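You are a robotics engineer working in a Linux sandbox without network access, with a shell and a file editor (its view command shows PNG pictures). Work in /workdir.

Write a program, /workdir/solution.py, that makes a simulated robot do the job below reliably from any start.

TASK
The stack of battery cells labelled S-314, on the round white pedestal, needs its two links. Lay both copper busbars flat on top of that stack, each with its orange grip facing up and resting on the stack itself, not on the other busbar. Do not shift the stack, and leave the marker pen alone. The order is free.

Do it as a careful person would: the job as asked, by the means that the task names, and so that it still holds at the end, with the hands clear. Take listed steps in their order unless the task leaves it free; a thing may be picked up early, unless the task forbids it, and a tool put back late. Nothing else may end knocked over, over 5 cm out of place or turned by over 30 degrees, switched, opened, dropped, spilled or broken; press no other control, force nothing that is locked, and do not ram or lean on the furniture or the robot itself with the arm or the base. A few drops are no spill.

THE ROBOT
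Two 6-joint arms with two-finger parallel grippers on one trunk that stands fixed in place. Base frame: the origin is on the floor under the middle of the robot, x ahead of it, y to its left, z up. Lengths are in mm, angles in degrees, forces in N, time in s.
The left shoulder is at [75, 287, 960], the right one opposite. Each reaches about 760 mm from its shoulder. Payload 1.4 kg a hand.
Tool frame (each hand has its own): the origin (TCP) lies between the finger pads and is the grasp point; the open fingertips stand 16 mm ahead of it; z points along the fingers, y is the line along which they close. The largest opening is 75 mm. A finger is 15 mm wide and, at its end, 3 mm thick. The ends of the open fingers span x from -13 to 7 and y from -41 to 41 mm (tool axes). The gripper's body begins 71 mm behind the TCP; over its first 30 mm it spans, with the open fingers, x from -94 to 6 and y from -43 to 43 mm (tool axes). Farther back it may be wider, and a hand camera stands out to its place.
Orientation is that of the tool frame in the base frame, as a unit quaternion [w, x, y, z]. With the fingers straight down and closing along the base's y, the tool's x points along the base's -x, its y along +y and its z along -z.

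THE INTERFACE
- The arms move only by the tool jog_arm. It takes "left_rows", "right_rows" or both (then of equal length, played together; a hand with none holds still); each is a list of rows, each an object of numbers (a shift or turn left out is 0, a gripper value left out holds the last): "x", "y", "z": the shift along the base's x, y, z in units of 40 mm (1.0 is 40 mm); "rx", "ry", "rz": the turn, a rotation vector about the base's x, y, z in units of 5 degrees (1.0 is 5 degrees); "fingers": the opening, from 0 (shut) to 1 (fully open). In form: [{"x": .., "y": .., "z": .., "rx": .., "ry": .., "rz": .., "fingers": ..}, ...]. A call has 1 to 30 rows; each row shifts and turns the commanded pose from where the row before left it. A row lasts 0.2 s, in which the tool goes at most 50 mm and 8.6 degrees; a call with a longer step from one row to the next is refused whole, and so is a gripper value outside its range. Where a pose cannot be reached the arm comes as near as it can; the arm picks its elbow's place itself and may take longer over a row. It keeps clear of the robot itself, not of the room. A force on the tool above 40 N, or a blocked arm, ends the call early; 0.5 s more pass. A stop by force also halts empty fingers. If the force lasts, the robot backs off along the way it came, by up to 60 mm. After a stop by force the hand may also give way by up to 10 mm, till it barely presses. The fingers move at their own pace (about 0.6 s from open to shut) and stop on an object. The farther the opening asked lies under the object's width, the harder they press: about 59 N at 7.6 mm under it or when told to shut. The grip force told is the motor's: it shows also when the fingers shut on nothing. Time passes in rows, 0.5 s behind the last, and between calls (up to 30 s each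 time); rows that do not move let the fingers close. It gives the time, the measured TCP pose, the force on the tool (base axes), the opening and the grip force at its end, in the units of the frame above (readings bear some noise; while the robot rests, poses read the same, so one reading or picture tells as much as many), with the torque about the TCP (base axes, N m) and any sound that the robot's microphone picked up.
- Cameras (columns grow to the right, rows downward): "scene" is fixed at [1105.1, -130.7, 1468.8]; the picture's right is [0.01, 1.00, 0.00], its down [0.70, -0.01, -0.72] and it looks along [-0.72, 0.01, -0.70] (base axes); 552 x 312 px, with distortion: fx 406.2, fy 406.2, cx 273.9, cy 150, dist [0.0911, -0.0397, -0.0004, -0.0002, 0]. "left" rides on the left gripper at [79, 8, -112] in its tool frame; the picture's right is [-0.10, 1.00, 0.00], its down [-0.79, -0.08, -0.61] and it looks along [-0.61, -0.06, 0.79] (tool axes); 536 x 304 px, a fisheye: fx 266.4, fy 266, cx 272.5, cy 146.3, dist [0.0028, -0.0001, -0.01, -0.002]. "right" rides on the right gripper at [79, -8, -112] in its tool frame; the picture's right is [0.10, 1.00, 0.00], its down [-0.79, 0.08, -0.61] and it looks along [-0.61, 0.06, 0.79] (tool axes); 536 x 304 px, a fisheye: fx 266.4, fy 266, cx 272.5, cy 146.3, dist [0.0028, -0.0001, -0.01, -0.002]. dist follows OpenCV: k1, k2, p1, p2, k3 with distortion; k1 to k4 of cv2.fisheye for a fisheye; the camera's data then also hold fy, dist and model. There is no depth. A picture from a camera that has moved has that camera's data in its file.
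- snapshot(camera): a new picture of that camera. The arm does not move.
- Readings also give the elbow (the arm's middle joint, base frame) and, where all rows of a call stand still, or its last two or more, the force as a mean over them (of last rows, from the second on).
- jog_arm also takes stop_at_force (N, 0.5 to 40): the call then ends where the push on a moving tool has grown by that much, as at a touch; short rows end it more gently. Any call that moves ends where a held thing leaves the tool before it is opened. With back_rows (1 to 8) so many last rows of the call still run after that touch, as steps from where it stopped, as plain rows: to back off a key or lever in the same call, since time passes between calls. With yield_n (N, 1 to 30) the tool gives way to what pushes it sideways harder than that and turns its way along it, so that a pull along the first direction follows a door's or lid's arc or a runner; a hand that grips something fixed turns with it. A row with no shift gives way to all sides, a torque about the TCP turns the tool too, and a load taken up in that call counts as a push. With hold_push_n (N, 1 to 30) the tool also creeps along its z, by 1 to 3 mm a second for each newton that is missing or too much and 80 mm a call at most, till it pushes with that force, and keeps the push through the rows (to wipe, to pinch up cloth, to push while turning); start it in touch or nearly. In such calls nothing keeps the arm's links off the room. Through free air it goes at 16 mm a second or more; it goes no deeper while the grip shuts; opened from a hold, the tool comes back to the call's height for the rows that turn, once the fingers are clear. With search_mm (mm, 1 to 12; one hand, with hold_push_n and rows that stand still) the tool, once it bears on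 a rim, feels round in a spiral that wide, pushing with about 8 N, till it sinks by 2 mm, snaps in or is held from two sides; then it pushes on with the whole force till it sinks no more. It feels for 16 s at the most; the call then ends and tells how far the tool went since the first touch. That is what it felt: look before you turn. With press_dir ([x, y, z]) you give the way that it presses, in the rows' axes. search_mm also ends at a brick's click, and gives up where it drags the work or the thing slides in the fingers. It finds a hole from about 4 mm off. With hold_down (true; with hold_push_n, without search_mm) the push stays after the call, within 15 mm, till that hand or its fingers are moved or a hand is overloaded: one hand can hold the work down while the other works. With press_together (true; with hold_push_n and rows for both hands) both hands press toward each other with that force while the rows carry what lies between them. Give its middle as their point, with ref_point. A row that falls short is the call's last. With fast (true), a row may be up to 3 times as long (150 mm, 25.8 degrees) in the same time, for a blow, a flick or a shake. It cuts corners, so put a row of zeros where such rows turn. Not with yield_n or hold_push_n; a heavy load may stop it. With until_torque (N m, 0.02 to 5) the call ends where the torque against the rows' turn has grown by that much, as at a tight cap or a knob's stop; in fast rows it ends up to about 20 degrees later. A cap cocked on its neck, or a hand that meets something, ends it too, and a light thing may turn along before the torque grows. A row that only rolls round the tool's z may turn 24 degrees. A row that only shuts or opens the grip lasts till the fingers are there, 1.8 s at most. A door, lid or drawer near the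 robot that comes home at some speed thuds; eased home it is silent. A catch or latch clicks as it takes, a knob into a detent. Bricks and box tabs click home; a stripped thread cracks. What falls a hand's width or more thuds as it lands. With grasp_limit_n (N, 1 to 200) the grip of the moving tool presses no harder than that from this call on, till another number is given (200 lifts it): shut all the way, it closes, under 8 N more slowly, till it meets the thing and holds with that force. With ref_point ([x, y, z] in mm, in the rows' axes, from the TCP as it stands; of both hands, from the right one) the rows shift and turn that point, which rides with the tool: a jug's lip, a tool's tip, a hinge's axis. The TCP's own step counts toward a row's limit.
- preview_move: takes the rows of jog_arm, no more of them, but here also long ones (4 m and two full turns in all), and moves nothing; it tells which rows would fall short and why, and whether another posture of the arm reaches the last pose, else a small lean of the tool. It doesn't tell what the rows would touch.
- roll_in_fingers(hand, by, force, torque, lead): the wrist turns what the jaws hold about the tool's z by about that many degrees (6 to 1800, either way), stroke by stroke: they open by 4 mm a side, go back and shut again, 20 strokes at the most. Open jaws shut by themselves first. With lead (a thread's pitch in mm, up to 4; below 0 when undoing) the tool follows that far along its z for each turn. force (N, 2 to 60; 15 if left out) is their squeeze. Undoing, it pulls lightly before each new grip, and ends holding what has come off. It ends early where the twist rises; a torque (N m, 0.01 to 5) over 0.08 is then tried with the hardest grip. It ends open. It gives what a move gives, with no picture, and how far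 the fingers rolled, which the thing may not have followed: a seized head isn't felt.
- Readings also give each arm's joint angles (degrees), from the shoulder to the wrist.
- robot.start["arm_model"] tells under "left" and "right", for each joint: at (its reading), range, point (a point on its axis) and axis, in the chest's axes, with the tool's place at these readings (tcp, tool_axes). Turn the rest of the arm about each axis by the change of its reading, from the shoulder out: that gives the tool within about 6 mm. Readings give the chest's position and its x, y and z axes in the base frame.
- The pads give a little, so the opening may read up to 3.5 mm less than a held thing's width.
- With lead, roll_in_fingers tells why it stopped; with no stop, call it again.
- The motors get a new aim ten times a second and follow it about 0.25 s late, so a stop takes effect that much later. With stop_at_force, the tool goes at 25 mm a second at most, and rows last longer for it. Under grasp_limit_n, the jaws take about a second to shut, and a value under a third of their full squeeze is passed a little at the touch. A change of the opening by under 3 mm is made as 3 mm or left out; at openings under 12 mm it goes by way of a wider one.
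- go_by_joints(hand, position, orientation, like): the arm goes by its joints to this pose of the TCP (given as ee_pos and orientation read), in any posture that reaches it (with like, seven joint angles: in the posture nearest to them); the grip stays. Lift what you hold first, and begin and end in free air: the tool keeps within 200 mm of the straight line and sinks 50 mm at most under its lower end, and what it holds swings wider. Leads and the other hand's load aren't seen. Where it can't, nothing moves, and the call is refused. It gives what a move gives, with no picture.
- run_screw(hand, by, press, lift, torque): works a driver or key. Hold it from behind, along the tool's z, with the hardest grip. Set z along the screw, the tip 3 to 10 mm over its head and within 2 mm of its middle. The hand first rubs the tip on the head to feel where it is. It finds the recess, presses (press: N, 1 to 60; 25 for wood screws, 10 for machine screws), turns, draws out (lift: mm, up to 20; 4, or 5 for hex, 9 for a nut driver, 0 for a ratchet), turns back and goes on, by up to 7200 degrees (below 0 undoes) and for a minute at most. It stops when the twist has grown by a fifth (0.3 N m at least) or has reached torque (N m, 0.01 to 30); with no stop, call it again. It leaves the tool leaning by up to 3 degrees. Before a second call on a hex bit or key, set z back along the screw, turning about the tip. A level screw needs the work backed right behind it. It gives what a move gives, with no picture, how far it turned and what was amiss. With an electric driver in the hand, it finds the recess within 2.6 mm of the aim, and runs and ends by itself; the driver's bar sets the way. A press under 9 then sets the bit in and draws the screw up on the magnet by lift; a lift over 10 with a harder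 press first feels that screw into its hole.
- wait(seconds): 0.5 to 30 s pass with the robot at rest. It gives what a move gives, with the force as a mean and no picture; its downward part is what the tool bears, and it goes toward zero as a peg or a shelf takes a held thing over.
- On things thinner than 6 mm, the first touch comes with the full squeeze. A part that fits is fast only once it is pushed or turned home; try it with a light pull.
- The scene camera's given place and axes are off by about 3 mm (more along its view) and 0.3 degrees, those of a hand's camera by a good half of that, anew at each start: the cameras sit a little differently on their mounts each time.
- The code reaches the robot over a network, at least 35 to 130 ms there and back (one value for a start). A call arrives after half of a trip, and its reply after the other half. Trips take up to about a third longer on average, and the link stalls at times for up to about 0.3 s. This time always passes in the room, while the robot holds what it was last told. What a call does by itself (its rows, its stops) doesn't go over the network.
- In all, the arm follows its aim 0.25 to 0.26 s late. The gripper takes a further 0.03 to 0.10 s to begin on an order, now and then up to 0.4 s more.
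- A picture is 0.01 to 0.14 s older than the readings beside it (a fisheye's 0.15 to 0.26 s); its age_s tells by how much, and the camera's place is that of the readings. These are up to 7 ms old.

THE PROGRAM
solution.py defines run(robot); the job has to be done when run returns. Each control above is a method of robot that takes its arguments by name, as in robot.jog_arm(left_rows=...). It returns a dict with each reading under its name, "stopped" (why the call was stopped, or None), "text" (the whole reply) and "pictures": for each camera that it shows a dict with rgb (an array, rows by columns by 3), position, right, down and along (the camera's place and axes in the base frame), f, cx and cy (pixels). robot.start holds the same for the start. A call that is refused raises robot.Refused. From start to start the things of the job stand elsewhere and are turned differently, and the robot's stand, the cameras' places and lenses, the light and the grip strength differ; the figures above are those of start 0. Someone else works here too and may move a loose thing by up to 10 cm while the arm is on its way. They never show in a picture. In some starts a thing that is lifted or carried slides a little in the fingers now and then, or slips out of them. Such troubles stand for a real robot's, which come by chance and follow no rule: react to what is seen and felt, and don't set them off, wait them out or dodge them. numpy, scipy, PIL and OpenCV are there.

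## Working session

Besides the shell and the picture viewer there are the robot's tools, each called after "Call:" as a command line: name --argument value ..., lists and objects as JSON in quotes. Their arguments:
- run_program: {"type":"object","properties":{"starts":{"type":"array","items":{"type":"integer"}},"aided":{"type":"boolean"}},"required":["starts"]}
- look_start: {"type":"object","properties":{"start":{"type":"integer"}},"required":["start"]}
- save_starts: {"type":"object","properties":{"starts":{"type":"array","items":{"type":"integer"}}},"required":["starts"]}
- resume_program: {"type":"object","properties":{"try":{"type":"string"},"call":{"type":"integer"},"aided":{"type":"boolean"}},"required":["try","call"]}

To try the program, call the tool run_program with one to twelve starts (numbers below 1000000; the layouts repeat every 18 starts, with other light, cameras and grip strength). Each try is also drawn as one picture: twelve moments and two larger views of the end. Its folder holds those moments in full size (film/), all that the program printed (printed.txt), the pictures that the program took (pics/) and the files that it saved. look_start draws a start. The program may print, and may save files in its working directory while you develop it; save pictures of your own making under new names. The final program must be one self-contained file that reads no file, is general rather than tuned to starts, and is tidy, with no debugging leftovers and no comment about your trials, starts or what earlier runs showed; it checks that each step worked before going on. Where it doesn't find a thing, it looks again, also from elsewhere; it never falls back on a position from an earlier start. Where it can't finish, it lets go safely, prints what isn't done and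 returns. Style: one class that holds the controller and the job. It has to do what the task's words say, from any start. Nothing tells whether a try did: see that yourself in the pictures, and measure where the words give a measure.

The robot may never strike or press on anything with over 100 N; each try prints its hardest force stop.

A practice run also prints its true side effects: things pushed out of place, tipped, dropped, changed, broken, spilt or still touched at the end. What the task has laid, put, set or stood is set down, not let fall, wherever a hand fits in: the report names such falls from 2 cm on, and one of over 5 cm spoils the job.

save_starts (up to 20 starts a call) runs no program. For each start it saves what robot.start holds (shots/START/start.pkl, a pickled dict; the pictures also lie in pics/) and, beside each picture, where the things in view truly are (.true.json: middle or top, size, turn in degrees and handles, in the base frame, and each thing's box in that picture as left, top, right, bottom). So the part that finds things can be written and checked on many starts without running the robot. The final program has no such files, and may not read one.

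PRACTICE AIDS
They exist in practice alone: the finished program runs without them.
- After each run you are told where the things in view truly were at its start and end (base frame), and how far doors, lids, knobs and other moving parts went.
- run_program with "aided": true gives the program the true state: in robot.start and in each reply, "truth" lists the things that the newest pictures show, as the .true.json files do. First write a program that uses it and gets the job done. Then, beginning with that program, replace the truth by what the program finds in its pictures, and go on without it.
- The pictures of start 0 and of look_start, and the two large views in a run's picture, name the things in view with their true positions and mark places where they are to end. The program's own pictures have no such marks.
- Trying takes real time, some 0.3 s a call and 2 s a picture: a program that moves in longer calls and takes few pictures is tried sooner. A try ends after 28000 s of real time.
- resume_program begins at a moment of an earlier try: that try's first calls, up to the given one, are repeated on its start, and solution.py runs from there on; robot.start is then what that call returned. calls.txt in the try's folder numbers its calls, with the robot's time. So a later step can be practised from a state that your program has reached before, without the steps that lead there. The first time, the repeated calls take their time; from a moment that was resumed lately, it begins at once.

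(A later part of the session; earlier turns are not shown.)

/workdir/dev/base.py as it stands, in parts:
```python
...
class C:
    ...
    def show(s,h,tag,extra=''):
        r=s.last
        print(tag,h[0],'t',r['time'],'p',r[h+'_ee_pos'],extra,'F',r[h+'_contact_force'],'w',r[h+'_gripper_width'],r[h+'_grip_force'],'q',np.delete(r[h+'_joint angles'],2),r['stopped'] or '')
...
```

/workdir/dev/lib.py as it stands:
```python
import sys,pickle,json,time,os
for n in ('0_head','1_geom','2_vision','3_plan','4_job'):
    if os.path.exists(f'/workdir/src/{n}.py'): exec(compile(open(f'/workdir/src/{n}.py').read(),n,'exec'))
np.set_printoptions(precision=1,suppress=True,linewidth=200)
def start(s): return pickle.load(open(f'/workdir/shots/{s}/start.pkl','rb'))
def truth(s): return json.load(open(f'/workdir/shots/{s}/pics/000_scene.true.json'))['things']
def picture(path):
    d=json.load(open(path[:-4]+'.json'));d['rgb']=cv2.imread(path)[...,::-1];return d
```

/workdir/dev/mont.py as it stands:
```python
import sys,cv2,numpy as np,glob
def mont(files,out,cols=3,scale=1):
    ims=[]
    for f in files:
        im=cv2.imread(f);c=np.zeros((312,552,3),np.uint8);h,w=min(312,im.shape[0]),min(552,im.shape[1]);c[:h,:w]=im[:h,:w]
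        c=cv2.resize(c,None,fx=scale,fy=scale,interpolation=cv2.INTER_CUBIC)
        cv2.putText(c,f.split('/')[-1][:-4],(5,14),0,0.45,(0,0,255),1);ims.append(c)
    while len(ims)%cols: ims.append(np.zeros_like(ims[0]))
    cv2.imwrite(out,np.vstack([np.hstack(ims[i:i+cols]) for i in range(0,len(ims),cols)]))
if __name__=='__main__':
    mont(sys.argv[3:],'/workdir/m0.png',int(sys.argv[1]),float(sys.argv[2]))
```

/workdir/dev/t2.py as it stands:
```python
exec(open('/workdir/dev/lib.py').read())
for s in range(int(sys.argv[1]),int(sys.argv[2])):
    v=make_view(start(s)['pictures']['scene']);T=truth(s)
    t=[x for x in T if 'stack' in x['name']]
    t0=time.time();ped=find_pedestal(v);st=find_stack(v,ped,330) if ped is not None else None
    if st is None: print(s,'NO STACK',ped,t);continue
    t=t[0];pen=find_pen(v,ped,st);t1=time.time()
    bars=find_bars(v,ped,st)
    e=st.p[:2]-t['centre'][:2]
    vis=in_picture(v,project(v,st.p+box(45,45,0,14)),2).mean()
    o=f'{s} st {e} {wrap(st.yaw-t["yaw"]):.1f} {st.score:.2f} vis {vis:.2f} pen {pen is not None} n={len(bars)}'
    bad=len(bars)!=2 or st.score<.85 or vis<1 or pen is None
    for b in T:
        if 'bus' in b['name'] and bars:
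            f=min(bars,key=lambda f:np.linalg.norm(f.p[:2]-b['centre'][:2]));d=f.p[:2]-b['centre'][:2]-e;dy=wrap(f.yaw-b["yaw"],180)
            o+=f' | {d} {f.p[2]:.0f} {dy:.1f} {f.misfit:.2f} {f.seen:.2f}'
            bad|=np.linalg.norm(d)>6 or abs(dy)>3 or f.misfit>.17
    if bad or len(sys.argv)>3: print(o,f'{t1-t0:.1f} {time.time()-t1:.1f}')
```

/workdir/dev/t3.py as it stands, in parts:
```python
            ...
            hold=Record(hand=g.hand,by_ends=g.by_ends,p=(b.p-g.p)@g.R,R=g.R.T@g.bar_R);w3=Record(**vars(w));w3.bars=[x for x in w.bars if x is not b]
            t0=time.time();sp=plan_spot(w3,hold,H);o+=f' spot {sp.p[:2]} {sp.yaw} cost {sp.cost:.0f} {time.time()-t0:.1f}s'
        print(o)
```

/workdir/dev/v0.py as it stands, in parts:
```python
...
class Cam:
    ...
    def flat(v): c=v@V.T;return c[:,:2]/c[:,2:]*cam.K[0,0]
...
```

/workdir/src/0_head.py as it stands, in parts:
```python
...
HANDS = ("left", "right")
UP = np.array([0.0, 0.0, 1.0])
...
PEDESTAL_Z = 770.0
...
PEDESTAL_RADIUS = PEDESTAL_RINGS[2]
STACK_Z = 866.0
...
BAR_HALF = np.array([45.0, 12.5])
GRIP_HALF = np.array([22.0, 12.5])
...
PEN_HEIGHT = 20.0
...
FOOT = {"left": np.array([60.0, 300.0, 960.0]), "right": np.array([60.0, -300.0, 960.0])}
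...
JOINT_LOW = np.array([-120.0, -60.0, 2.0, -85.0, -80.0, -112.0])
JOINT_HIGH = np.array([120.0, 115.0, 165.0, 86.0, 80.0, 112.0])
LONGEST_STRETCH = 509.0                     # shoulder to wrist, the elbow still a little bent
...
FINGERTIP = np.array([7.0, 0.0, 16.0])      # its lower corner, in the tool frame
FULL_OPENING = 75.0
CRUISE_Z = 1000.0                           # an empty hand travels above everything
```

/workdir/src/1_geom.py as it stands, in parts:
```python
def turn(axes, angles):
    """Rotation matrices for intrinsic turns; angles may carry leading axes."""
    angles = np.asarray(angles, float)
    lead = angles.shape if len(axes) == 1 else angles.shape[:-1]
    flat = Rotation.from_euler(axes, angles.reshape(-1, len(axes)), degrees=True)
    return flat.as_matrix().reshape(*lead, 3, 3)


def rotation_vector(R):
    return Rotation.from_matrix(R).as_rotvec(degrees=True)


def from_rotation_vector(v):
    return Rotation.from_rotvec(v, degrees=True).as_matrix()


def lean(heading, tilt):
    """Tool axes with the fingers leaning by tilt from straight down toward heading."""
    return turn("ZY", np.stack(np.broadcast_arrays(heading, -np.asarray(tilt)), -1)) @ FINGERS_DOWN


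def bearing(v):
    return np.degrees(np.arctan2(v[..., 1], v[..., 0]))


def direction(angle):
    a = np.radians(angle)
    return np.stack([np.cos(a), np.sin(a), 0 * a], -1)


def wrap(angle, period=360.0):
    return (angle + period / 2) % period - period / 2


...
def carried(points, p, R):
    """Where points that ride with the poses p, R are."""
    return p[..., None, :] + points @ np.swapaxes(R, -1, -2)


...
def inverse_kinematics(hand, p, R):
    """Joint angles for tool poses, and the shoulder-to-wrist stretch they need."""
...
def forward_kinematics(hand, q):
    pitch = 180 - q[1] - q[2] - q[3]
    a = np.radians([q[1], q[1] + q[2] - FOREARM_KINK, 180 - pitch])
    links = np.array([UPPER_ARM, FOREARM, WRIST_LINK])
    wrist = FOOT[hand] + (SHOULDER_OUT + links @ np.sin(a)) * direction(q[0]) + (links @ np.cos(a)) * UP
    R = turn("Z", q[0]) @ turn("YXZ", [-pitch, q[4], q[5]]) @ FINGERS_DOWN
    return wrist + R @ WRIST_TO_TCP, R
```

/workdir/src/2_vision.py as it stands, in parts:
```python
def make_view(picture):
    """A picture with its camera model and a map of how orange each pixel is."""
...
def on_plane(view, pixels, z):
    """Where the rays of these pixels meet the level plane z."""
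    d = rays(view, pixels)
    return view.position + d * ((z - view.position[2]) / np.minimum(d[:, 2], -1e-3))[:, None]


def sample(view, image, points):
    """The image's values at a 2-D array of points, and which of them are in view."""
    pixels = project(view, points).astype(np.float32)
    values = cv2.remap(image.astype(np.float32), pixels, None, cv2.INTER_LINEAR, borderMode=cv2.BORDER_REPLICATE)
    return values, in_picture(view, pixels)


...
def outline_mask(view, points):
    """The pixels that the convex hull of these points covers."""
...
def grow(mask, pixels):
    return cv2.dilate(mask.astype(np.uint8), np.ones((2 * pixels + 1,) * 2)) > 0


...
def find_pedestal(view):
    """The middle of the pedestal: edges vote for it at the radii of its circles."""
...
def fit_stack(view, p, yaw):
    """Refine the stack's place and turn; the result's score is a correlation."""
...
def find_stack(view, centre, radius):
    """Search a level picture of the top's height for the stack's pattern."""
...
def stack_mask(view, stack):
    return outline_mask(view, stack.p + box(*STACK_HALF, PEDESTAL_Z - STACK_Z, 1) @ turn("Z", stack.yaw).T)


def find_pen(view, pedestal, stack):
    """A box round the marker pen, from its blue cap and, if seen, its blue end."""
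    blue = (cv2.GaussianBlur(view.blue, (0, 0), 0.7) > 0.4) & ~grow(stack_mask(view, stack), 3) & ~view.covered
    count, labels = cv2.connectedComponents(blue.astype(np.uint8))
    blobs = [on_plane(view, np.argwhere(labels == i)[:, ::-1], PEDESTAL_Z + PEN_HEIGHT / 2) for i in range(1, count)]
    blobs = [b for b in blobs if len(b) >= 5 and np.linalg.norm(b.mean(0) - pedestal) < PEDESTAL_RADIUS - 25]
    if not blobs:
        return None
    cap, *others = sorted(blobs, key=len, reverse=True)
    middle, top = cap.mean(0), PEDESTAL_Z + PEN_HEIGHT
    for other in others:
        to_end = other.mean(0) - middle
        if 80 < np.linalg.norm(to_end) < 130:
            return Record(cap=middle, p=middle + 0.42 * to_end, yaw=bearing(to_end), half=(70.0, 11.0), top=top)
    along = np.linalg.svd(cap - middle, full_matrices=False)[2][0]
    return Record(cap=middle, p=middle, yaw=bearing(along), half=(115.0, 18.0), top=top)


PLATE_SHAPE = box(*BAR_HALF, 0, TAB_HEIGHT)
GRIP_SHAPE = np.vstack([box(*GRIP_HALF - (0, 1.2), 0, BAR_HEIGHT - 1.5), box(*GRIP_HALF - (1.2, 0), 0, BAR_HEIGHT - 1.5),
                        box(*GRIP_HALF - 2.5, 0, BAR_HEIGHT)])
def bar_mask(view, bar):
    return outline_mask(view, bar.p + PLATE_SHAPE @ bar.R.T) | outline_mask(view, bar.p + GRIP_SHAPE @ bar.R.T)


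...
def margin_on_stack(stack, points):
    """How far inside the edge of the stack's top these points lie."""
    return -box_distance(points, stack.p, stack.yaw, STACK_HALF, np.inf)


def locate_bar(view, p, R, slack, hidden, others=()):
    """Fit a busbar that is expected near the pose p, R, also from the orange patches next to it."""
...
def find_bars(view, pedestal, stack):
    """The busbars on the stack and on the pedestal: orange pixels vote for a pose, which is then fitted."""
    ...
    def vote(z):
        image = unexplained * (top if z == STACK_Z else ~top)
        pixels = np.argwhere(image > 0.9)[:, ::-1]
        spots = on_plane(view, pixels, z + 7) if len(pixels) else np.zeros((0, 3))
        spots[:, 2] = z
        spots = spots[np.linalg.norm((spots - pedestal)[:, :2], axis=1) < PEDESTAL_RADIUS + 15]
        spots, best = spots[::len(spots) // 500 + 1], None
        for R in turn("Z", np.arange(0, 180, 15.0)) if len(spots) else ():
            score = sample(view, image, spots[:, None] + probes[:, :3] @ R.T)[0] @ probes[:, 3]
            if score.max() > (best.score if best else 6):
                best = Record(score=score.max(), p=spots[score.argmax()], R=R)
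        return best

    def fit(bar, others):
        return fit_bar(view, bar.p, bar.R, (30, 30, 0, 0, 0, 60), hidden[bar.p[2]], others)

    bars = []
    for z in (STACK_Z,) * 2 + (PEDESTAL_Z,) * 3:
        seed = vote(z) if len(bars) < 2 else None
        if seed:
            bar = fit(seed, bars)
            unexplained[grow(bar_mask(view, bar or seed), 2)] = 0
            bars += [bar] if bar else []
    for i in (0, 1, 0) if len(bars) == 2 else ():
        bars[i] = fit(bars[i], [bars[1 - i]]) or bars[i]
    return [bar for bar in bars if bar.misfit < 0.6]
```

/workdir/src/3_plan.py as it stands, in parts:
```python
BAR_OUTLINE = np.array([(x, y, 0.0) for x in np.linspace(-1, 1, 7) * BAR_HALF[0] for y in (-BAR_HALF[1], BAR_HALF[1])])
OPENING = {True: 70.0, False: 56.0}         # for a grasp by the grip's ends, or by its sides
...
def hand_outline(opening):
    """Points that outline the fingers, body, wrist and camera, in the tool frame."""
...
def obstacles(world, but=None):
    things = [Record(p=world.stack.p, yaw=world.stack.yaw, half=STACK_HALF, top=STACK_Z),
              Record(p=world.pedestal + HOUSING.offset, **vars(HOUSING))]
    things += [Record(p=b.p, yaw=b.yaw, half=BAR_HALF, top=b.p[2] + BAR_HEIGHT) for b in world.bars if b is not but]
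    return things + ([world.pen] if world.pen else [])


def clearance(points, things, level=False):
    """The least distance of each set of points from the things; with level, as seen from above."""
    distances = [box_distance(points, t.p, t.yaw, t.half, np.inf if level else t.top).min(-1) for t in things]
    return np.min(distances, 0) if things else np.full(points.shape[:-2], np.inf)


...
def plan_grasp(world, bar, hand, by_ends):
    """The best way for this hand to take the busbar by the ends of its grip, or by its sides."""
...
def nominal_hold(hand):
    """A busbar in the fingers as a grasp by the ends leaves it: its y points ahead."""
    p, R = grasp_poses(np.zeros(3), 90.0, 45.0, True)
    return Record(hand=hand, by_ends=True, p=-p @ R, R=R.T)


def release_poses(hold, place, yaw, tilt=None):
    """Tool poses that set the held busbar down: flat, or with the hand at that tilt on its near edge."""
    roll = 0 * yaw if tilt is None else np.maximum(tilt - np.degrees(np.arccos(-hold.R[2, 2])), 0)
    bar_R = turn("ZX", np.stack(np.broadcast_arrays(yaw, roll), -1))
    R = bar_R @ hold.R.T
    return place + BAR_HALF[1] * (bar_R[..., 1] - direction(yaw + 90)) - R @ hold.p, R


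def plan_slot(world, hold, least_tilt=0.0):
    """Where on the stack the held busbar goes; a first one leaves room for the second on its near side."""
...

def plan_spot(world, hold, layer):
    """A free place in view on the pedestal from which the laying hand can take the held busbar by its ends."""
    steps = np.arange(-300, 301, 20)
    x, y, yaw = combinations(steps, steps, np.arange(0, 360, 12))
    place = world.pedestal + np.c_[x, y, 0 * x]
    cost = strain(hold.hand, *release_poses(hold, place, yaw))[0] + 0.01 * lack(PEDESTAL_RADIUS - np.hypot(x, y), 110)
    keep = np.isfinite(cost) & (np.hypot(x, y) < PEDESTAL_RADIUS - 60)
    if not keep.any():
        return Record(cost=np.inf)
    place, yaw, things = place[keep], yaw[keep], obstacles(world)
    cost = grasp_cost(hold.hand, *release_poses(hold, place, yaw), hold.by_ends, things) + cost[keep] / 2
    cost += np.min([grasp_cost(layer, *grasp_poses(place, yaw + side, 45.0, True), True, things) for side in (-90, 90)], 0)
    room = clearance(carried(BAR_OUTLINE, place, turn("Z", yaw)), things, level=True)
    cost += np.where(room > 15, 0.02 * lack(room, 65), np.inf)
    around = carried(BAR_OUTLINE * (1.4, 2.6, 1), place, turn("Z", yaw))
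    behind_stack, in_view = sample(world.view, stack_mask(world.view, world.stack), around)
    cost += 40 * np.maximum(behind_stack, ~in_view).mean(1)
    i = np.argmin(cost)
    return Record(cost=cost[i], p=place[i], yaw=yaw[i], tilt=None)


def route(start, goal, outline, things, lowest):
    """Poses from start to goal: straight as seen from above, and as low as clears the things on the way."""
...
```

View /workdir/m1.png

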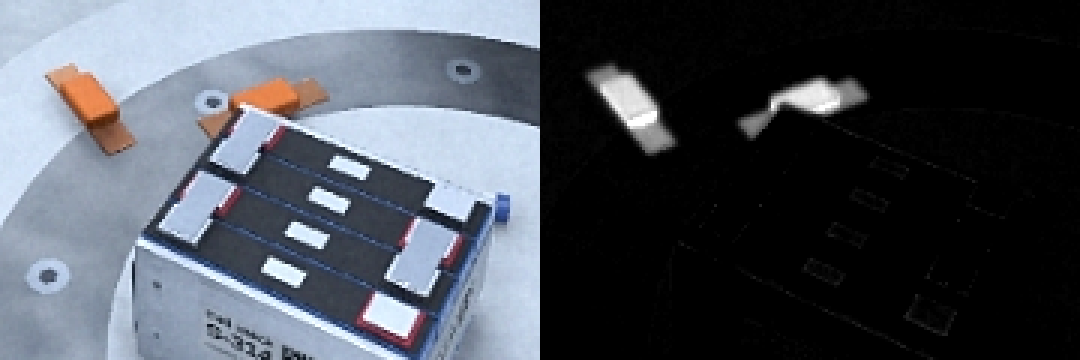

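```bash
cd /workdir && python3 - <<'E'
s=open('src/2_vision.py').read()
a=s.index('def find_pen');b=s.index('PLATE_SHAPE =')
s=s[:a]+'''def find_pen(view, pedestal, stack):
    """A box round the marker pen: from its blue cap to its blue end, or both ways if that is not seen."""
    blue = cv2.GaussianBlur(view.blue, (0, 0), 0.7) * ~grow(stack_mask(view, stack), 3) * ~view.covered
    count, labels = cv2.connectedComponents((blue > 0.4).astype(np.uint8))
    blobs = [on_plane(view, np.argwhere(labels == i)[:, ::-1], PEDESTAL_Z + PEN_HEIGHT / 2) for i in range(1, count)]
    blobs = [b for b in blobs if len(b) >= 12 and np.linalg.norm(b.mean(0) - pedestal) < PEDESTAL_RADIUS - 25]
    if not blobs:
        return None
    blob = max(blobs, key=len)
    cap, top = blob.mean(0), PEDESTAL_Z + PEN_HEIGHT
    along = bearing(np.linalg.svd(blob - cap, full_matrices=False)[2][0])
    yaws = along + np.r_[-20:21:2, 160:201:2]
    ends = sample(view, blue, cap + np.arange(90, 121, 2.0)[:, None, None] * direction(yaws))[0].max(0)
    if ends.max() > 0.22:
        yaw = yaws[ends.argmax()]
        return Record(cap=cap, p=cap + 45 * direction(yaw), yaw=yaw, half=(70.0, 11.0), top=top)
    return Record(cap=cap, p=cap, yaw=along, half=(115.0, 14.0), top=top)


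'''+s[b:]
s=s.replace("< PEDESTAL_RADIUS + 15]","< PEDESTAL_RADIUS]")
s=s.replace('''    for z in (STACK_Z,) * 2 + (PEDESTAL_Z,) * 3:
        seed = vote(z) if len(bars) < 2 else None
        if seed:
            bar = fit(seed, bars)
            unexplained[grow(bar_mask(view, bar or seed), 2)] = 0
            bars += [bar] if bar else []
''','''    for z in (STACK_Z,) * 2 + (PEDESTAL_Z,) * 4:
        seed = vote(z) if len(bars) < 2 else None
        if seed:
            bar = fit(seed, bars) or seed
            unexplained[grow(bar_mask(view, bar), 2)] = 0
            if bar is not seed and np.linalg.norm((bar.p - pedestal)[:2]) < PEDESTAL_RADIUS:
                bars.append(bar)
''')
s=s.replace("if bar.misfit < 0.6]","if bar.misfit < 0.5]")
open('src/2_vision.py','w').write(s)
s=open('src/3_plan.py').read()
s=s.replace('''def plan_spot(world, hold, layer):''','''def plan_spot(world, hold, layer, near):''')
s=s.replace('''    cost += 40 * np.maximum(behind_stack, ~in_view).mean(1)
''','''    cost += 40 * np.maximum(behind_stack, ~in_view).mean(1)
    cost += 0.02 * np.linalg.norm(place - near, axis=1) + 0.02 * np.linalg.norm(place - world.stack.p, axis=1)
''')
open('src/3_plan.py','w').write(s)
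E
sed -i 's/plan_spot(w3,hold,H)/plan_spot(w3,hold,H,b.p)/' dev/t3.py
cat > src/4_job.py <<'E'


class Setback(Exception):
    """A step did not go as planned; the job looks again and goes on from there."""


class BusbarJob:
    """The controller of the two arms, and the job that they do."""

    def __init__(self, robot):
        self.robot, self.state = robot, robot.start
        self.aim = {hand: self.pose(hand) for hand in HANDS}        # the commanded poses
        self.sense = {hand: np.zeros(6) for hand in HANDS}          # the way each joint last went
        self.resting = set()
        self.world = Record(view=None, pedestal=None, stack=None, pen=None, bars=[])
        self.hold = None                                            # the busbar in hand, in the tool frame
        self.layer = None                                           # the hand that works on the stack
        self.offset = Record(p=np.zeros(3), yaw=0.0, tilt=0.0)      # there: arm's readings less the picture's
        self.failed_grasps = []

    # Moving

    def pose(self, hand):
        w, x, y, z = self.state[hand + "_orientation"]
        return np.array(self.state[hand + "_ee_pos"], float), Rotation.from_quat([x, y, z, w]).as_matrix()

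    @staticmethod
    def dead_band(q):
        """How far each joint stays behind its aim, held by its friction."""
        return np.array([0.2, max(0.5, 0.3 + 0.85 * np.sin(np.radians(q[1]))), 0.5, 0.5, 0.3, 0.3])

    def command(self, hand, aims, opening=None):
        """Lead the commanded pose through these aims, and let the arm settle."""
        rows = []
        for aim in aims:
            last, self.aim[hand] = self.aim[hand], aim
            row = np.r_[(aim[0] - last[0]) / 40, rotation_vector(aim[1] @ last[1].T) / 5]
            pieces = int(max(np.linalg.norm(row[:3]) / 1.2, np.linalg.norm(row[3:]) / 1.65)) + 1
            rows += [dict(zip(("x", "y", "z", "rx", "ry", "rz"), (row / pieces).tolist())) for _ in range(pieces)]
        rows.append({"x": 0.0})
        if opening is not None:
            rows[0]["fingers"] = opening / FULL_OPENING
        self.resting.discard(hand)
        for first in range(0, len(rows), 30):
            self.state = self.robot.jog_arm(**{hand + "_rows": rows[first:first + 30]})
            if self.state["stopped"]:
                self.aim[hand], self.sense[hand] = self.pose(hand), np.zeros(6)
                raise Setback(self.state["stopped"])

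    def move(self, hand, poses, step=35.0, trim=False, opening=None):
        """Go through these poses, aiming ahead by each joint's dead band; trim also makes up for the present error."""
        p, R = self.pose(hand)
        q, sense = inverse_kinematics(hand, p, R)[0], self.sense[hand]
        error = inverse_kinematics(hand, *self.aim[hand])[0] - q - sense * self.dead_band(q)
        error = np.clip(error, -1.5, 1.5) * trim
        aims = []
        for goal_p, goal_R in poses:
            shift, spin = goal_p - p, rotation_vector(goal_R @ R.T)
            count = int(max(np.linalg.norm(shift) / step, np.linalg.norm(spin) / 6.0)) + 1
            for part in np.arange(1, count + 1) / count:
                before, q = q, inverse_kinematics(hand, p + part * shift, from_rotation_vector(part * spin) @ R)[0]
                q = np.clip(q, JOINT_LOW, JOINT_HIGH)
                sense = np.clip(sense + (q - before) / 0.15, -1, 1)
                aims.append(forward_kinematics(hand, q + sense * self.dead_band(q) + error))
            p, R = goal_p, goal_R
        self.sense[hand] = sense
        self.command(hand, aims, opening)

    def travel(self, hand, p, R, opening=None):
        """Go to a pose in free air: an empty hand high above everything, a loaded one just clear of it."""
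        outline, lowest = hand_outline(FULL_OPENING), CRUISE_Z
        loaded = self.hold is not None and self.hold.hand == hand
        if loaded:
            outline, lowest = np.vstack([outline, carried(BAR_OUTLINE, self.hold.p, self.hold.R)]), PEDESTAL_Z
        things = obstacles(self.world)[:None if loaded else 1] if self.world.stack else []
        poses = route(self.pose(hand), (p, R), outline, things, lowest) + [(p, R)]
        self.move(hand, poses, step=22.0 if loaded else 35.0, opening=opening)
        reached = forward_kinematics(hand, inverse_kinematics(hand, p, R)[0])[0]
        if np.linalg.norm(self.pose(hand)[0] - reached) > 25:
            self.aim[hand] = self.pose(hand)
            raise Setback(f"the {hand} hand did not get where it was sent")

    def rest(self, hand):
        """Put the open hand away in front of its shoulder."""
        if hand not in self.resting:
            self.travel(hand, FOOT[hand] + (230.0, 0.0, 70.0), lean(0.0, 20.0))
            self.resting.add(hand)

    def set_fingers(self, hand, opening):
        self.command(hand, [], opening)
        return self.state[hand + "_gripper_width"]

    def within_reach(self, hand, p, R, most):
        """Lean the hand farther forward about its fingertips, by most degrees at most, till the arm reaches."""
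        leant = from_rotation_vector(np.outer(np.arange(most + 1), direction(bearing(R[:, 2]) - 90))) @ R
        places = p + (R - leant) @ FINGERTIP
        i = np.argmin(np.maximum(inverse_kinematics(hand, places, leant)[1], LONGEST_STRETCH - 3))
        return places[i], leant[i]

    def touch_down(self, hand, p, R):
        """Lower the hand toward and past this pose till it follows no more, then ease the push."""
        heights = []
        for above in np.arange(15.0, -36.0, -5.0):
            self.move(hand, [(p + above * UP, R)], step=6.0)
            heights.append(self.pose(hand)[0][2])
            if len(heights) > 2 and heights[-3] - heights[-1] < 3.5 and heights[-1] > p[2] + above + 3:
                self.ease(hand)
                return
        raise Setback("nothing bore the busbar where it was to be set down")

    def ease(self, hand):
        self.command(hand, [self.pose(hand)])
        self.sense[hand] = np.zeros(6)

    # Looking

    def look(self, camera):
        """A new view, with the pixels marked that a working hand covers."""
        view = make_view(self.robot.snapshot(camera=camera)["pictures"][camera])
        if camera in HANDS:
            view.covered = view.grey < 0.3 * view.level
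            return view
        for hand in set(HANDS) - self.resting:
            outline = hand_outline(FULL_OPENING)
            if self.hold is not None and self.hold.hand == hand:
                outline = np.vstack([outline, carried(BAR_OUTLINE * (1.2, 1.8, 1), self.hold.p, self.hold.R)])
            view.covered |= grow(outline_mask(view, carried(outline, *self.pose(hand))), 5)
        return view

    def look_around(self):
        """Views of the pedestal from the hand cameras."""
        for hand in ("right", "left"):
            for swing in (30.0, 12.0, 48.0):
                heading = -np.sign(FOOT[hand][1]) * swing
                self.travel(hand, FOOT[hand] + 330 * direction(heading) + 65 * UP, lean(heading, 12.0), FULL_OPENING)
                yield self.look(hand)
            self.rest(hand)

    def survey(self):
        """Find everything anew, with the arms out of the way."""
        world = self.world
        for hand in HANDS:
            self.rest(hand)
        world.view = self.look("scene")
        if world.pedestal is None:
            world.pedestal = find_pedestal(world.view)
        if world.pedestal is None:
            raise Setback("the pedestal was not found")
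        world.stack = find_stack(world.view, world.pedestal, PEDESTAL_RADIUS - 25)
        if world.stack is None:
            raise Setback("the stack was not found")
        world.pen = find_pen(world.view, world.pedestal, world.stack) or world.pen
        world.bars = find_bars(world.view, world.pedestal, world.stack)
        if len(world.bars) < 2 and not self.unlaid():
            self.search_bars()

    def search_bars(self):
        """Look with the hand cameras for a busbar that the scene camera does not show."""
        world = self.world
        for view in self.look_around():
            stack = find_stack(view, world.stack.p, 90)
            if stack:
                seen, known = (v / np.linalg.norm(v) for v in (stack.p - view.position, world.stack.p - view.position))
                view.axes = view.axes @ Rotation.from_rotvec(np.cross(seen, known)).as_matrix().T
            for bar in find_bars(view, world.pedestal, world.stack):
                if bar.seen > 0.5 and bar.p[2] < STACK_Z and len(world.bars) < 2:
                    world.bars.append(bar)
            if self.unlaid():
                break

    def moved_since_survey(self):
        """Take in what the scene camera shows around a working hand; tell whether something lies elsewhere now."""
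        world, view = self.world, self.look("scene")
        stack = fit_stack(view, world.stack.p, world.stack.yaw)
        if stack is None or stack.score < 0.75:
            stack = find_stack(view, world.stack.p, 130)
        moved = bool(stack) and stack.score > 0.8 and not self.same_place(stack, world.stack)
        if moved:
            world.stack = stack
        pen = find_pen(view, world.pedestal, world.stack)
        if pen and world.pen and not self.is_hidden(view, world.pen.cap) and np.linalg.norm(pen.cap - world.pen.cap) > 20:
            world.pen, moved = pen, True
        found = [bar for bar in find_bars(view, world.pedestal, world.stack) if bar.misfit < 0.3 and bar.seen > 0.7]
        new = [bar for bar in found if not any(self.same_place(bar, old) for old in world.bars)]
        for old in list(world.bars):
            if new and not self.is_hidden(view, old.p) and not any(self.same_place(bar, old) for bar in found):
                world.bars = [bar for bar in world.bars if bar is not old] + [new.pop()]
                moved = True
        return moved

    @staticmethod
    def same_place(a, b):
        return np.linalg.norm(a.p - b.p) < 7 and abs(wrap(a.yaw - b.yaw, 180)) < 7

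    @staticmethod
    def is_hidden(view, point):
        covered, in_view = sample(view, view.covered, point[None, None])
        return covered.item() > 0 or not in_view.item()

    def is_laid(self, bar):
        """Whether this busbar lies on the stack's top, and off the other one."""
        outline = carried(BAR_OUTLINE, bar.p, bar.R)
        others = [t for t in obstacles(self.world, bar)[2:] if t.top > STACK_Z]
        return (bar.p[2] == STACK_Z and bar.misfit < 0.35 and clearance(outline, others, level=True) > -1
                and margin_on_stack(self.world.stack, outline).min() > -8)

    def unlaid(self):
        return [bar for bar in self.world.bars if not self.is_laid(bar)]

    # Handling a busbar

    def choose_grasp(self):
        """The easiest grasp on any busbar left; one that needs no setting down in between comes first."""
        world = self.world
        if not any(self.is_laid(bar) for bar in world.bars) or self.layer is None:
            self.layer = min(HANDS, key=lambda hand: plan_slot(world, nominal_hold(hand)).cost)
        grasps = [plan_grasp(world, bar, hand, by_ends) for bar in self.unlaid() for hand in HANDS for by_ends in (True, False)]
        for grasp in grasps:
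            grasp.cost += 14 * (grasp.hand != self.layer or not grasp.by_ends)
            grasp.cost += 20 * sum(old.hand == grasp.hand and old.by_ends == grasp.by_ends
                                   and self.same_place(old.bar, grasp.bar) for old in self.failed_grasps)
        grasp = min(grasps, key=lambda grasp: grasp.cost)
        if not np.isfinite(grasp.cost):
            raise Setback("no hand can reach the busbar")
        return grasp

    def sight(self, grasp, expected, slack):
        """The busbar to be grasped as the hand camera shows it, in the frame of the arm's readings."""
        view, twist = self.look(grasp.hand), expected.R @ grasp.bar_R.T
        others = [Record(p=expected.p + twist @ (bar.p - grasp.bar.p), R=twist @ bar.R)
                  for bar in self.world.bars if bar is not grasp.bar]
        bar = locate_bar(view, expected.p, expected.R, (slack,) * 3 + (4, 4, 8), view.covered, others)
        if bar is None or np.linalg.norm(rotation_vector(bar.R @ grasp.bar_R.T)) > 20:
            raise Setback("the busbar is not where it was seen")
        return bar

    def approach(self, grasp):
        """Guide the open fingers round the grip by the hand camera; gives the busbar as last seen."""
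        hand, ahead = grasp.hand, direction(grasp.heading)
        wanted = grasp.p - grasp.bar.p
        self.travel(hand, grasp.p - 50 * ahead + 45 * UP, grasp.R, OPENING[grasp.by_ends])
        if self.moved_since_survey():
            raise Setback("something has been moved")
        bar = self.sight(grasp, Record(p=grasp.bar.p, R=grasp.bar_R), 20)
        for stand_off in (20 * UP - 10 * ahead, -3 * UP, 14 * UP, -4 * UP, 14 * UP, -4 * UP):
            p, twist = self.pose(hand)[0], bar.R @ grasp.bar_R.T
            goal = p + wanted + stand_off - (p - bar.p) @ twist
            self.move(hand, [self.within_reach(hand, goal, twist @ grasp.R, 6)], step=10.0, trim=True)
            shift = self.pose(hand)[0] - p
            bar = self.sight(grasp, Record(p=bar.p + shift - twist @ shift, R=bar.R), 10)
            (p, R), twist = self.pose(hand), bar.R @ grasp.bar_R.T
            miss = ((p + R @ FINGERTIP - bar.p) @ twist - wanted - grasp.R @ FINGERTIP) @ turn("Z", grasp.heading)
            if stand_off[2] < 0 and abs(miss[0]) < 6 and abs(miss[1]) < 7 and miss[2] < 4.5:
                return bar
        raise Setback("the fingers did not get round the grip")

    def take(self, grasp):
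        """Grasp a busbar and lift it."""
        hand = grasp.hand
        self.failed_grasps.append(grasp)
        bar = self.approach(grasp)
        self.ease(hand)
        width = self.set_fingers(hand, 0.0)
        if abs(width - 2 * GRIP_HALF[0 if grasp.by_ends else 1]) > 7:
            raise Setback("the fingers did not close on the grip")
        self.failed_grasps.pop()
        p, R = self.pose(hand)
        twist = R.T @ turn("Z", bar.yaw) @ bar.R.T @ R      # the hand's true axes in those that are read
        self.hold = Record(hand=hand, by_ends=grasp.by_ends, twist=twist, width=width,
                           p=twist @ ((bar.p - p) @ R * (1, 0, 1)), R=twist @ R.T @ bar.R)
        self.world.bars = [other for other in self.world.bars if other is not grasp.bar]
        self.move(hand, [(p + 32 * UP, R)], step=10.0)
        self.check_hold()

    def still_holding(self):
        return self.hold is not None and self.state[self.hold.hand + "_gripper_width"] > 15

    def check_hold(self):
        """Measure how the busbar sits in the fingers now."""
        hold = self.hold
        view, (p, R) = self.look(hold.hand), self.pose(hold.hand)
        R = R @ hold.twist.T
        bar = locate_bar(view, p + R @ hold.p, R @ hold.R, (8, 8, 8, 10, 10, 10), view.covered)
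        if not self.still_holding():
            raise Setback("the busbar has left the fingers")
        if bar:
            hold.p, hold.R = (bar.p - p) @ R, R.T @ bar.R

    def let_go(self):
        """Open the fingers on the busbar that has been set down, and lift them off it."""
        hand, self.hold = self.hold.hand, None
        self.set_fingers(hand, min(self.state[hand + "_gripper_width"] + 18, FULL_OPENING))
        p, R = self.pose(hand)
        self.move(hand, [(p + 30 * UP, R)], step=8.0)

    def hover(self, plan):
        """Carry the busbar to just above the place that plan gives, and plan anew if things have changed."""
        for _ in range(3):
            target = plan()
            if not np.isfinite(target.cost):
                raise Setback("there is no place for the busbar within reach")
            p, R = self.release_pose(target)
            self.travel(self.hold.hand, p + 32 * UP, R)
            before = self.hold.R
            self.check_hold()
            if not self.moved_since_survey() and np.linalg.norm(rotation_vector(self.hold.R @ before.T)) < 10:
                break
        return target

    def release_pose(self, target):
        if target.tilt is None:
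            return release_poses(self.hold, target.p, target.yaw)
        while True:
            p, R = release_poses(self.hold, target.p + self.offset.p, target.yaw + self.offset.yaw, target.tilt)
            if target.tilt >= 82 or inverse_kinematics(self.hold.hand, p, R)[1] < LONGEST_STRETCH - 3:
                return p, R
            target.tilt += 1

    def set_aside(self):
        """Set the busbar down on the pedestal, where the laying hand can take it by its ends."""
        hand = self.hold.hand
        spot = self.hover(lambda: plan_spot(self.world, self.hold, self.layer, self.pose(hand)[0]))
        self.touch_down(hand, *self.release_pose(spot))
        self.let_go()

    def measure_held(self, touching):
        """The held busbar as the scene camera shows it, in the frame of the stack's find."""
        view, (p, R) = self.look("scene"), self.pose(self.hold.hand)
        p, R = p + R @ self.hold.p - self.offset.p, turn("Z", -self.offset.yaw) @ R @ self.hold.R
        if touching:
            p[2] = STACK_Z - carried(BAR_OUTLINE, np.zeros(3), R)[:, 2].min()
        fingers = view.covered & (view.grey < 0.45 * view.level)
        bar = locate_bar(view, p, R, (14, 14, 0, 0, 0, 10), fingers, self.world.bars)
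        if bar:
            bar.flat_p = bar.p + BAR_HALF[1] * (direction(bar.yaw + 90) - bar.R[:, 1])
        return bar

    def correct(self, slot, bar):
        """Take the held busbar's miss of its slot into the offset; gives the miss at its ends."""
        miss, turned = (bar.flat_p - slot.p) * (1, 1, 0), wrap(bar.yaw - slot.yaw)
        self.offset.p, self.offset.yaw = self.offset.p - miss, self.offset.yaw - turned
        return abs(miss @ direction(slot.yaw + 90)) + 0.5 * abs(miss @ direction(slot.yaw)) + 0.4 * abs(turned)

    def lay(self):
        """Set the busbar on the stack, and let go once the scene camera shows it in its slot."""
        hand = self.hold.hand
        slot = self.hover(lambda: plan_slot(self.world, self.hold, self.offset.tilt))
        for tries_left in range(3, -1, -1):
            p, R = self.release_pose(slot)
            self.move(hand, [(p + 26 * UP, R)], step=10.0)
            self.touch_down(hand, p, R)
            bar = self.measure_held(True)
            if not self.still_holding():
                raise Setback("the busbar has left the fingers")
            self.offset.tilt = slot.tilt
            self.offset.p[2] += self.pose(hand)[0][2] - p[2]
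            if bar is None or self.correct(slot, bar) < 5 or not tries_left:
                break
            p, R = self.pose(hand)
            self.move(hand, [(p + 26 * UP, R)], step=10.0)
        self.let_go()

    # The job

    def recover(self):
        """After a setback, an empty hand opens and rises from whatever it was at."""
        if not self.still_holding():
            self.hold = None
            for hand in set(HANDS) - self.resting:
                if self.state[hand + "_gripper_width"] > 3:
                    self.set_fingers(hand, max(self.state[hand + "_gripper_width"], 60.0))

    def step(self):
        """Do the next thing that is needed; gives True once both busbars are seen in place."""
        if self.hold is None:
            self.survey()
            if not self.unlaid():
                if len(self.world.bars) == 2:
                    return True
                raise Setback("a busbar was not found")
            self.take(self.choose_grasp())
        if self.hold.hand == self.layer and self.hold.by_ends:
            self.lay()
        else:
            self.set_aside()
        return False

    def work(self):
        for _ in range(16):
            try:
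                if self.step():
                    print("Both busbars lie on the stack.")
                    return
            except Setback as setback:
                print(f"Setback: {setback}.")
                self.recover()
        print("Not done.")


def run(robot):
    BusbarJob(robot).work()
E
cat > dev/debug.py <<'E'


# ---- development wrapper ----
import functools
np.set_printoptions(precision=1, suppress=True, linewidth=200)
def _truth(job):
    T = job.state.get('truth') or []
    return ' '.join(f"[{t['centre'][0]:.0f} {t['centre'][1]:.0f} {t['centre'][2]:.0f} y{t['yaw']:.0f} t{t['tilt']}]" for t in T if 'bus' in t['name'])
def _wrap(name, show):
    f = getattr(BusbarJob, name)
    @functools.wraps(f)
    def g(self, *a, **k):
        r = f(self, *a, **k)
        print(f"{self.state['time']:.0f} {name}", show(self, r, *a), _truth(self))
        return r
    setattr(BusbarJob, name, g)
def _bar(b): return 'None' if b is None else f"{b.p} y{b.yaw:.0f} m{b.misfit:.2f} s{b.seen:.2f}"
def _tilt(R): return np.degrees(np.arccos(-R[2, 2]))
def _sight(s, b, g, *a):
    p, R = s.pose(g.hand); tw = b.R @ g.bar_R.T
    miss = ((p + R @ FINGERTIP - b.p) @ tw - (g.p - g.bar.p) - g.R @ FINGERTIP) @ turn('Z', g.heading)
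    return f"d{b.p - g.bar.p} E{rotation_vector(tw) @ turn('Z', g.heading)} miss{miss} m{b.misfit:.2f} str{inverse_kinematics(g.hand, p, R)[1]:.0f}"
_wrap('survey', lambda s, r: f"stack {s.world.stack.p[:2]} y{s.world.stack.yaw:.0f} " + ' | '.join(_bar(b) + (f" mg{margin_on_stack(s.world.stack, carried(BAR_OUTLINE, b.p, b.R)).min():.0f}" if b.p[2] > 800 else '') for b in s.world.bars))
_wrap('choose_grasp', lambda s, g: f"{g.hand} ends={g.by_ends} cost {g.cost:.0f} head {g.heading:.0f} tilt {_tilt(g.R):.0f} layer {s.layer}")
_wrap('sight', _sight)
_wrap('check_hold', lambda s, r: f"{s.hold.p} rot{rotation_vector(s.hold.R @ nominal_hold('left').R.T)} w{s.state[s.hold.hand + '_gripper_width']}")
_wrap('hover', lambda s, t, *a: f"{t.p} y{t.yaw:.0f} tilt {t.tilt} cost {t.cost:.0f} err {s.pose(s.hold.hand)[0] - s.release_pose(t)[0] - 32 * UP}")
_wrap('touch_down', lambda s, r, h, p, R: f"err {s.pose(h)[0] - p} str{inverse_kinematics(h, p, R)[1]:.0f}")
_wrap('correct', lambda s, r, slot, b: f"{r:.1f} {b.flat_p[:2] - slot.p[:2]} m{b.misfit:.2f} s{b.seen:.2f} off {s.offset.p} {s.offset.yaw:.1f} tilt {slot.tilt}")
_wrap('let_go', lambda s, r: '')
E
cat > dev/build.sh <<'E'
#!/bin/bash
cd /workdir; cat src/0_head.py src/1_geom.py src/2_vision.py src/3_plan.py src/4_job.py > solution.py
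[ "$1" = debug ] && cat dev/debug.py >> solution.py
python3 -c "import ast;ast.parse(open('solution.py').read())" && wc -l solution.py
E
chmod +x dev/build.sh; dev/build.sh debug; (python3 dev/t2.py 0 58 > /tmp/a.txt & python3 dev/t2.py 58 116 > /tmp/b.txt; wait; cat /tmp/a.txt /tmp/b.txt); python3 dev/t3.py 2 8
```

```text
1062 solution.py
14 st [-1.9  0.9] 0.1 0.94 vis 1.00 pen False n=2 | [-1.4  0.9] 770 -0.8 0.08 1.10 | [-1.3  0.8] 770 0.4 0.08 1.18 0.3 0.1
42 st [ 3.3 -0.4] 0.3 0.90 vis 1.00 pen False n=2 | [3.8 1.5] 770 -1.3 0.10 1.04 | [ 3.8 -1.1] 770 1.9 0.10 0.70 0.5 0.1
49 st [-14.2   5.6] 0.6 0.93 vis 1.00 pen True n=2 | [-4.9  2. ] 770 -1.3 0.09 1.03 | [-5.3  4.1] 770 0.7 0.09 1.02 0.4 0.1
77 st [ 14.1 -10.5] 0.1 0.89 vis 1.00 pen True n=2 | [-3.   2.3] 770 -1.1 0.08 1.17 | [-6.4  3.1] 770 0.5 0.06 1.13 0.3 0.1
79 st [-2.5 -1. ] 0.4 0.94 vis 1.00 pen True n=2 | [-1.7  0.6] 770 3.4 0.06 0.80 | [-1.7  0.5] 770 -0.5 0.09 1.11 0.3 0.1
87 st [-8.   1.5] 0.6 0.95 vis 1.00 pen True n=2 | [-3.9  0.5] 770 0.3 0.09 1.03 | [-6.3  1.1] 770 -0.1 0.09 1.09 0.3 0.1
94 st [-6.6  8.5] 0.1 0.94 vis 1.00 pen True n=2 | [-4.2 -0.2] 770 -0.2 0.07 1.11 | [-6.4  3.9] 770 0.9 0.06 1.03 0.4 0.1
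100 st [ 5.2 -1.8] 0.2 0.92 vis 1.00 pen False n=2 | [0.5 0.8] 770 -1.3 0.08 1.19 | [-0.3  1.7] 770 -0.1 0.08 1.19 0.3 0.1
114 st [-3.1 -1.8] 0.4 0.94 vis 1.00 pen False n=2 | [-0.7  0.4] 770 -0.5 0.10 1.04 | [-0.2  0.3] 770 1.7 0.11 0.71 0.4 0.1
2 right [5, 2] tilt 66.0 str 483 off -3 m 17 17 gap 18 0.2s
    [559. 106.] lE:inf lS:26 rE:inf rS:58 -> left False tilt 45 off 13 back 34 str 342 spot [496.  52.] 312.0 cost 29 0.1s
    [482. -48.] lE:25 lS:0 rE:0 rS:20 -> right True tilt 45 off 6 back 0 str 328
8 right [118, 10] tilt 78.0 str 489 off 21 m 15 14 gap 18 0.2s
    [620. 119.] lE:2 lS:22 rE:inf rS:30 -> left True tilt 45 off -28 back 0 str 441 spot [556.  56.] 276.0 cost 12 0.1s
    [535. -98.] lE:3 lS:41 rE:31 rS:0 -> right False tilt 45 off -2 back 0 str 352 spot [536. -64.] 60.0 cost 16 0.1s
```

```bash
cd /workdir && python3 - <<'E'
exec(open('/workdir/dev/lib.py').read())
for s in range(116):
    t=[x for x in truth(s) if 'pen' in x['name']]
    if not t: continue
    v=make_view(start(s)['pictures']['scene']);ped=find_pedestal(v);st=find_stack(v,ped,330);p=find_pen(v,ped,st)
    print(s,None if p is None else (p.p[:2]-t[0]['centre'][:2],round(wrap(p.yaw-t[0]['yaw'],180)),p.half[0]),end=' ; ')
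E
python3 dev/mont.py 2 1 shots/2/pics/000_scene.png shots/14/pics/000_scene.png
```

```text
2 (array([-29.9, -37.7]), -2, 115.0) ; 6 (array([8. , 4.7]), -3, 70.0) ; 17 (array([-0.2, -1.4]), -2, 70.0) ; 20 (array([-30.9, -36.1]), -1, 115.0) ; 38 (array([ 4.1, -1.8]), -2, 70.0) ; 42 None ; 53 (array([-34.9, -35. ]), -2, 115.0) ; 56 (array([ 4.4, -4.4]), -7, 70.0) ; 60 (array([-2.1, -5.9]), -3, 70.0) ; 71 (array([ 3.9, -9.2]), -3, 70.0) ; 72 (array([  4.9, -10.3]), -1, 70.0) ; 78 (array([ 0.3, -1.7]), -3, 70.0) ; 92 (array([51.6, 46.6]), 65, 115.0) ; 107 (array([-33.9, -36.3]), -2, 115.0) ; 114 None ; 
```

View /workdir/m0.png

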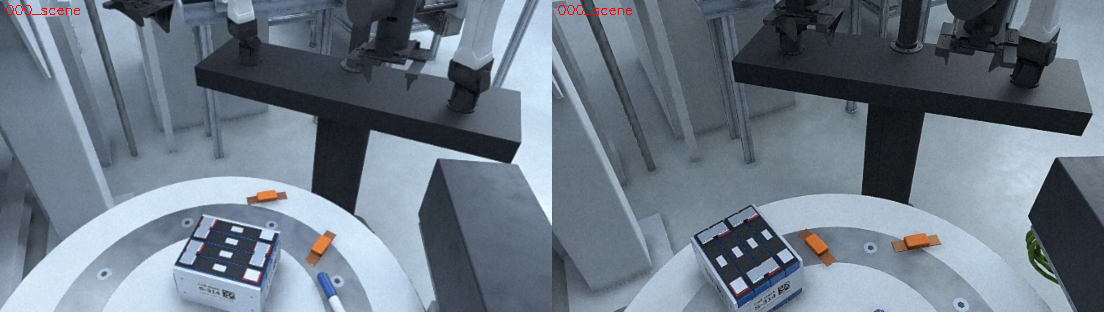

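```bash
cd /workdir && python3 - <<'E'
s=open('src/2_vision.py').read()
a=s.index('def find_pen');b=s.index('PLATE_SHAPE =')
s=s[:a]+'''def find_pen(view, pedestal, stack):
    """A box round the marker pen: from its blue cap to where its blue end shows or may be hidden."""
    hidden = grow(stack_mask(view, stack), 3) | view.covered
    blue = cv2.GaussianBlur(view.blue, (0, 0), 0.7) * ~hidden
    count, labels = cv2.connectedComponents((blue > 0.4).astype(np.uint8))
    blobs = [on_plane(view, np.argwhere(labels == i)[:, ::-1], PEDESTAL_Z + PEN_HEIGHT / 2) for i in range(1, count)]
    blobs = [b for b in blobs if len(b) >= 12 and np.linalg.norm(b.mean(0) - pedestal) < PEDESTAL_RADIUS - 25]
    if not blobs:
        return None
    blob = max(blobs, key=len)
    cap, top = blob.mean(0), PEDESTAL_Z + PEN_HEIGHT
    along, aside = bearing(np.linalg.svd(blob - cap, full_matrices=False)[2][0]), np.arange(-20, 21, 2)
    yaws = along + np.array([aside, aside + 180])
    ends = (cap + np.arange(90, 121, 2.0)[:, None, None] * direction(yaws.ravel()))
    values, in_view = sample(view, np.where(hidden, 0.2, blue), ends)
    score = np.where(in_view, values, 0.2).max(0).reshape(2, -1) - 0.002 * np.abs(aside)
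    if np.ptp(score.max(1)) < 0.06:
        return Record(cap=cap, p=cap, yaw=along, half=(115.0, 14.0), top=top)
    yaw = yaws.flat[score.argmax()]
    return Record(cap=cap, p=cap + 45 * direction(yaw), yaw=yaw, half=(70.0, 11.0), top=top)


'''+s[b:]
open('src/2_vision.py','w').write(s)
E
python3 - <<'E'
exec(open('/workdir/dev/lib.py').read())
for s in range(116):
    t=[x for x in truth(s) if 'pen' in x['name']]
    if not t: continue
    v=make_view(start(s)['pictures']['scene']);ped=find_pedestal(v);st=find_stack(v,ped,330);p=find_pen(v,ped,st)
    print(s,None if p is None else (p.p[:2]-t[0]['centre'][:2],round(wrap(p.yaw-t[0]['yaw'],180)),p.half[0]),end=' ; ')
E
dev/build.sh debug
```

```text
2 (array([-29.9, -37.7]), -2, 115.0) ; 6 (array([8. , 4.7]), -3, 70.0) ; 17 (array([-0.2, -1.4]), -2, 70.0) ; 20 (array([-30.9, -36.1]), -1, 115.0) ; 38 (array([ 4.1, -1.8]), -2, 70.0) ; 42 None ; 53 (array([-2.2, -4.2]), -2, 70.0) ; 56 (array([ 1.3, -0.8]), -1, 70.0) ; 60 (array([-2.1, -5.9]), -3, 70.0) ; 71 (array([ 3.9, -9.2]), -3, 70.0) ; 72 (array([  4.9, -10.3]), -1, 70.0) ; 78 (array([ 0.3, -1.7]), -3, 70.0) ; 92 (array([61.3,  2.6]), 57, 70.0) ; 107 (array([-0.9, -5.7]), -2, 70.0) ; 114 None ; 1065 solution.py
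```

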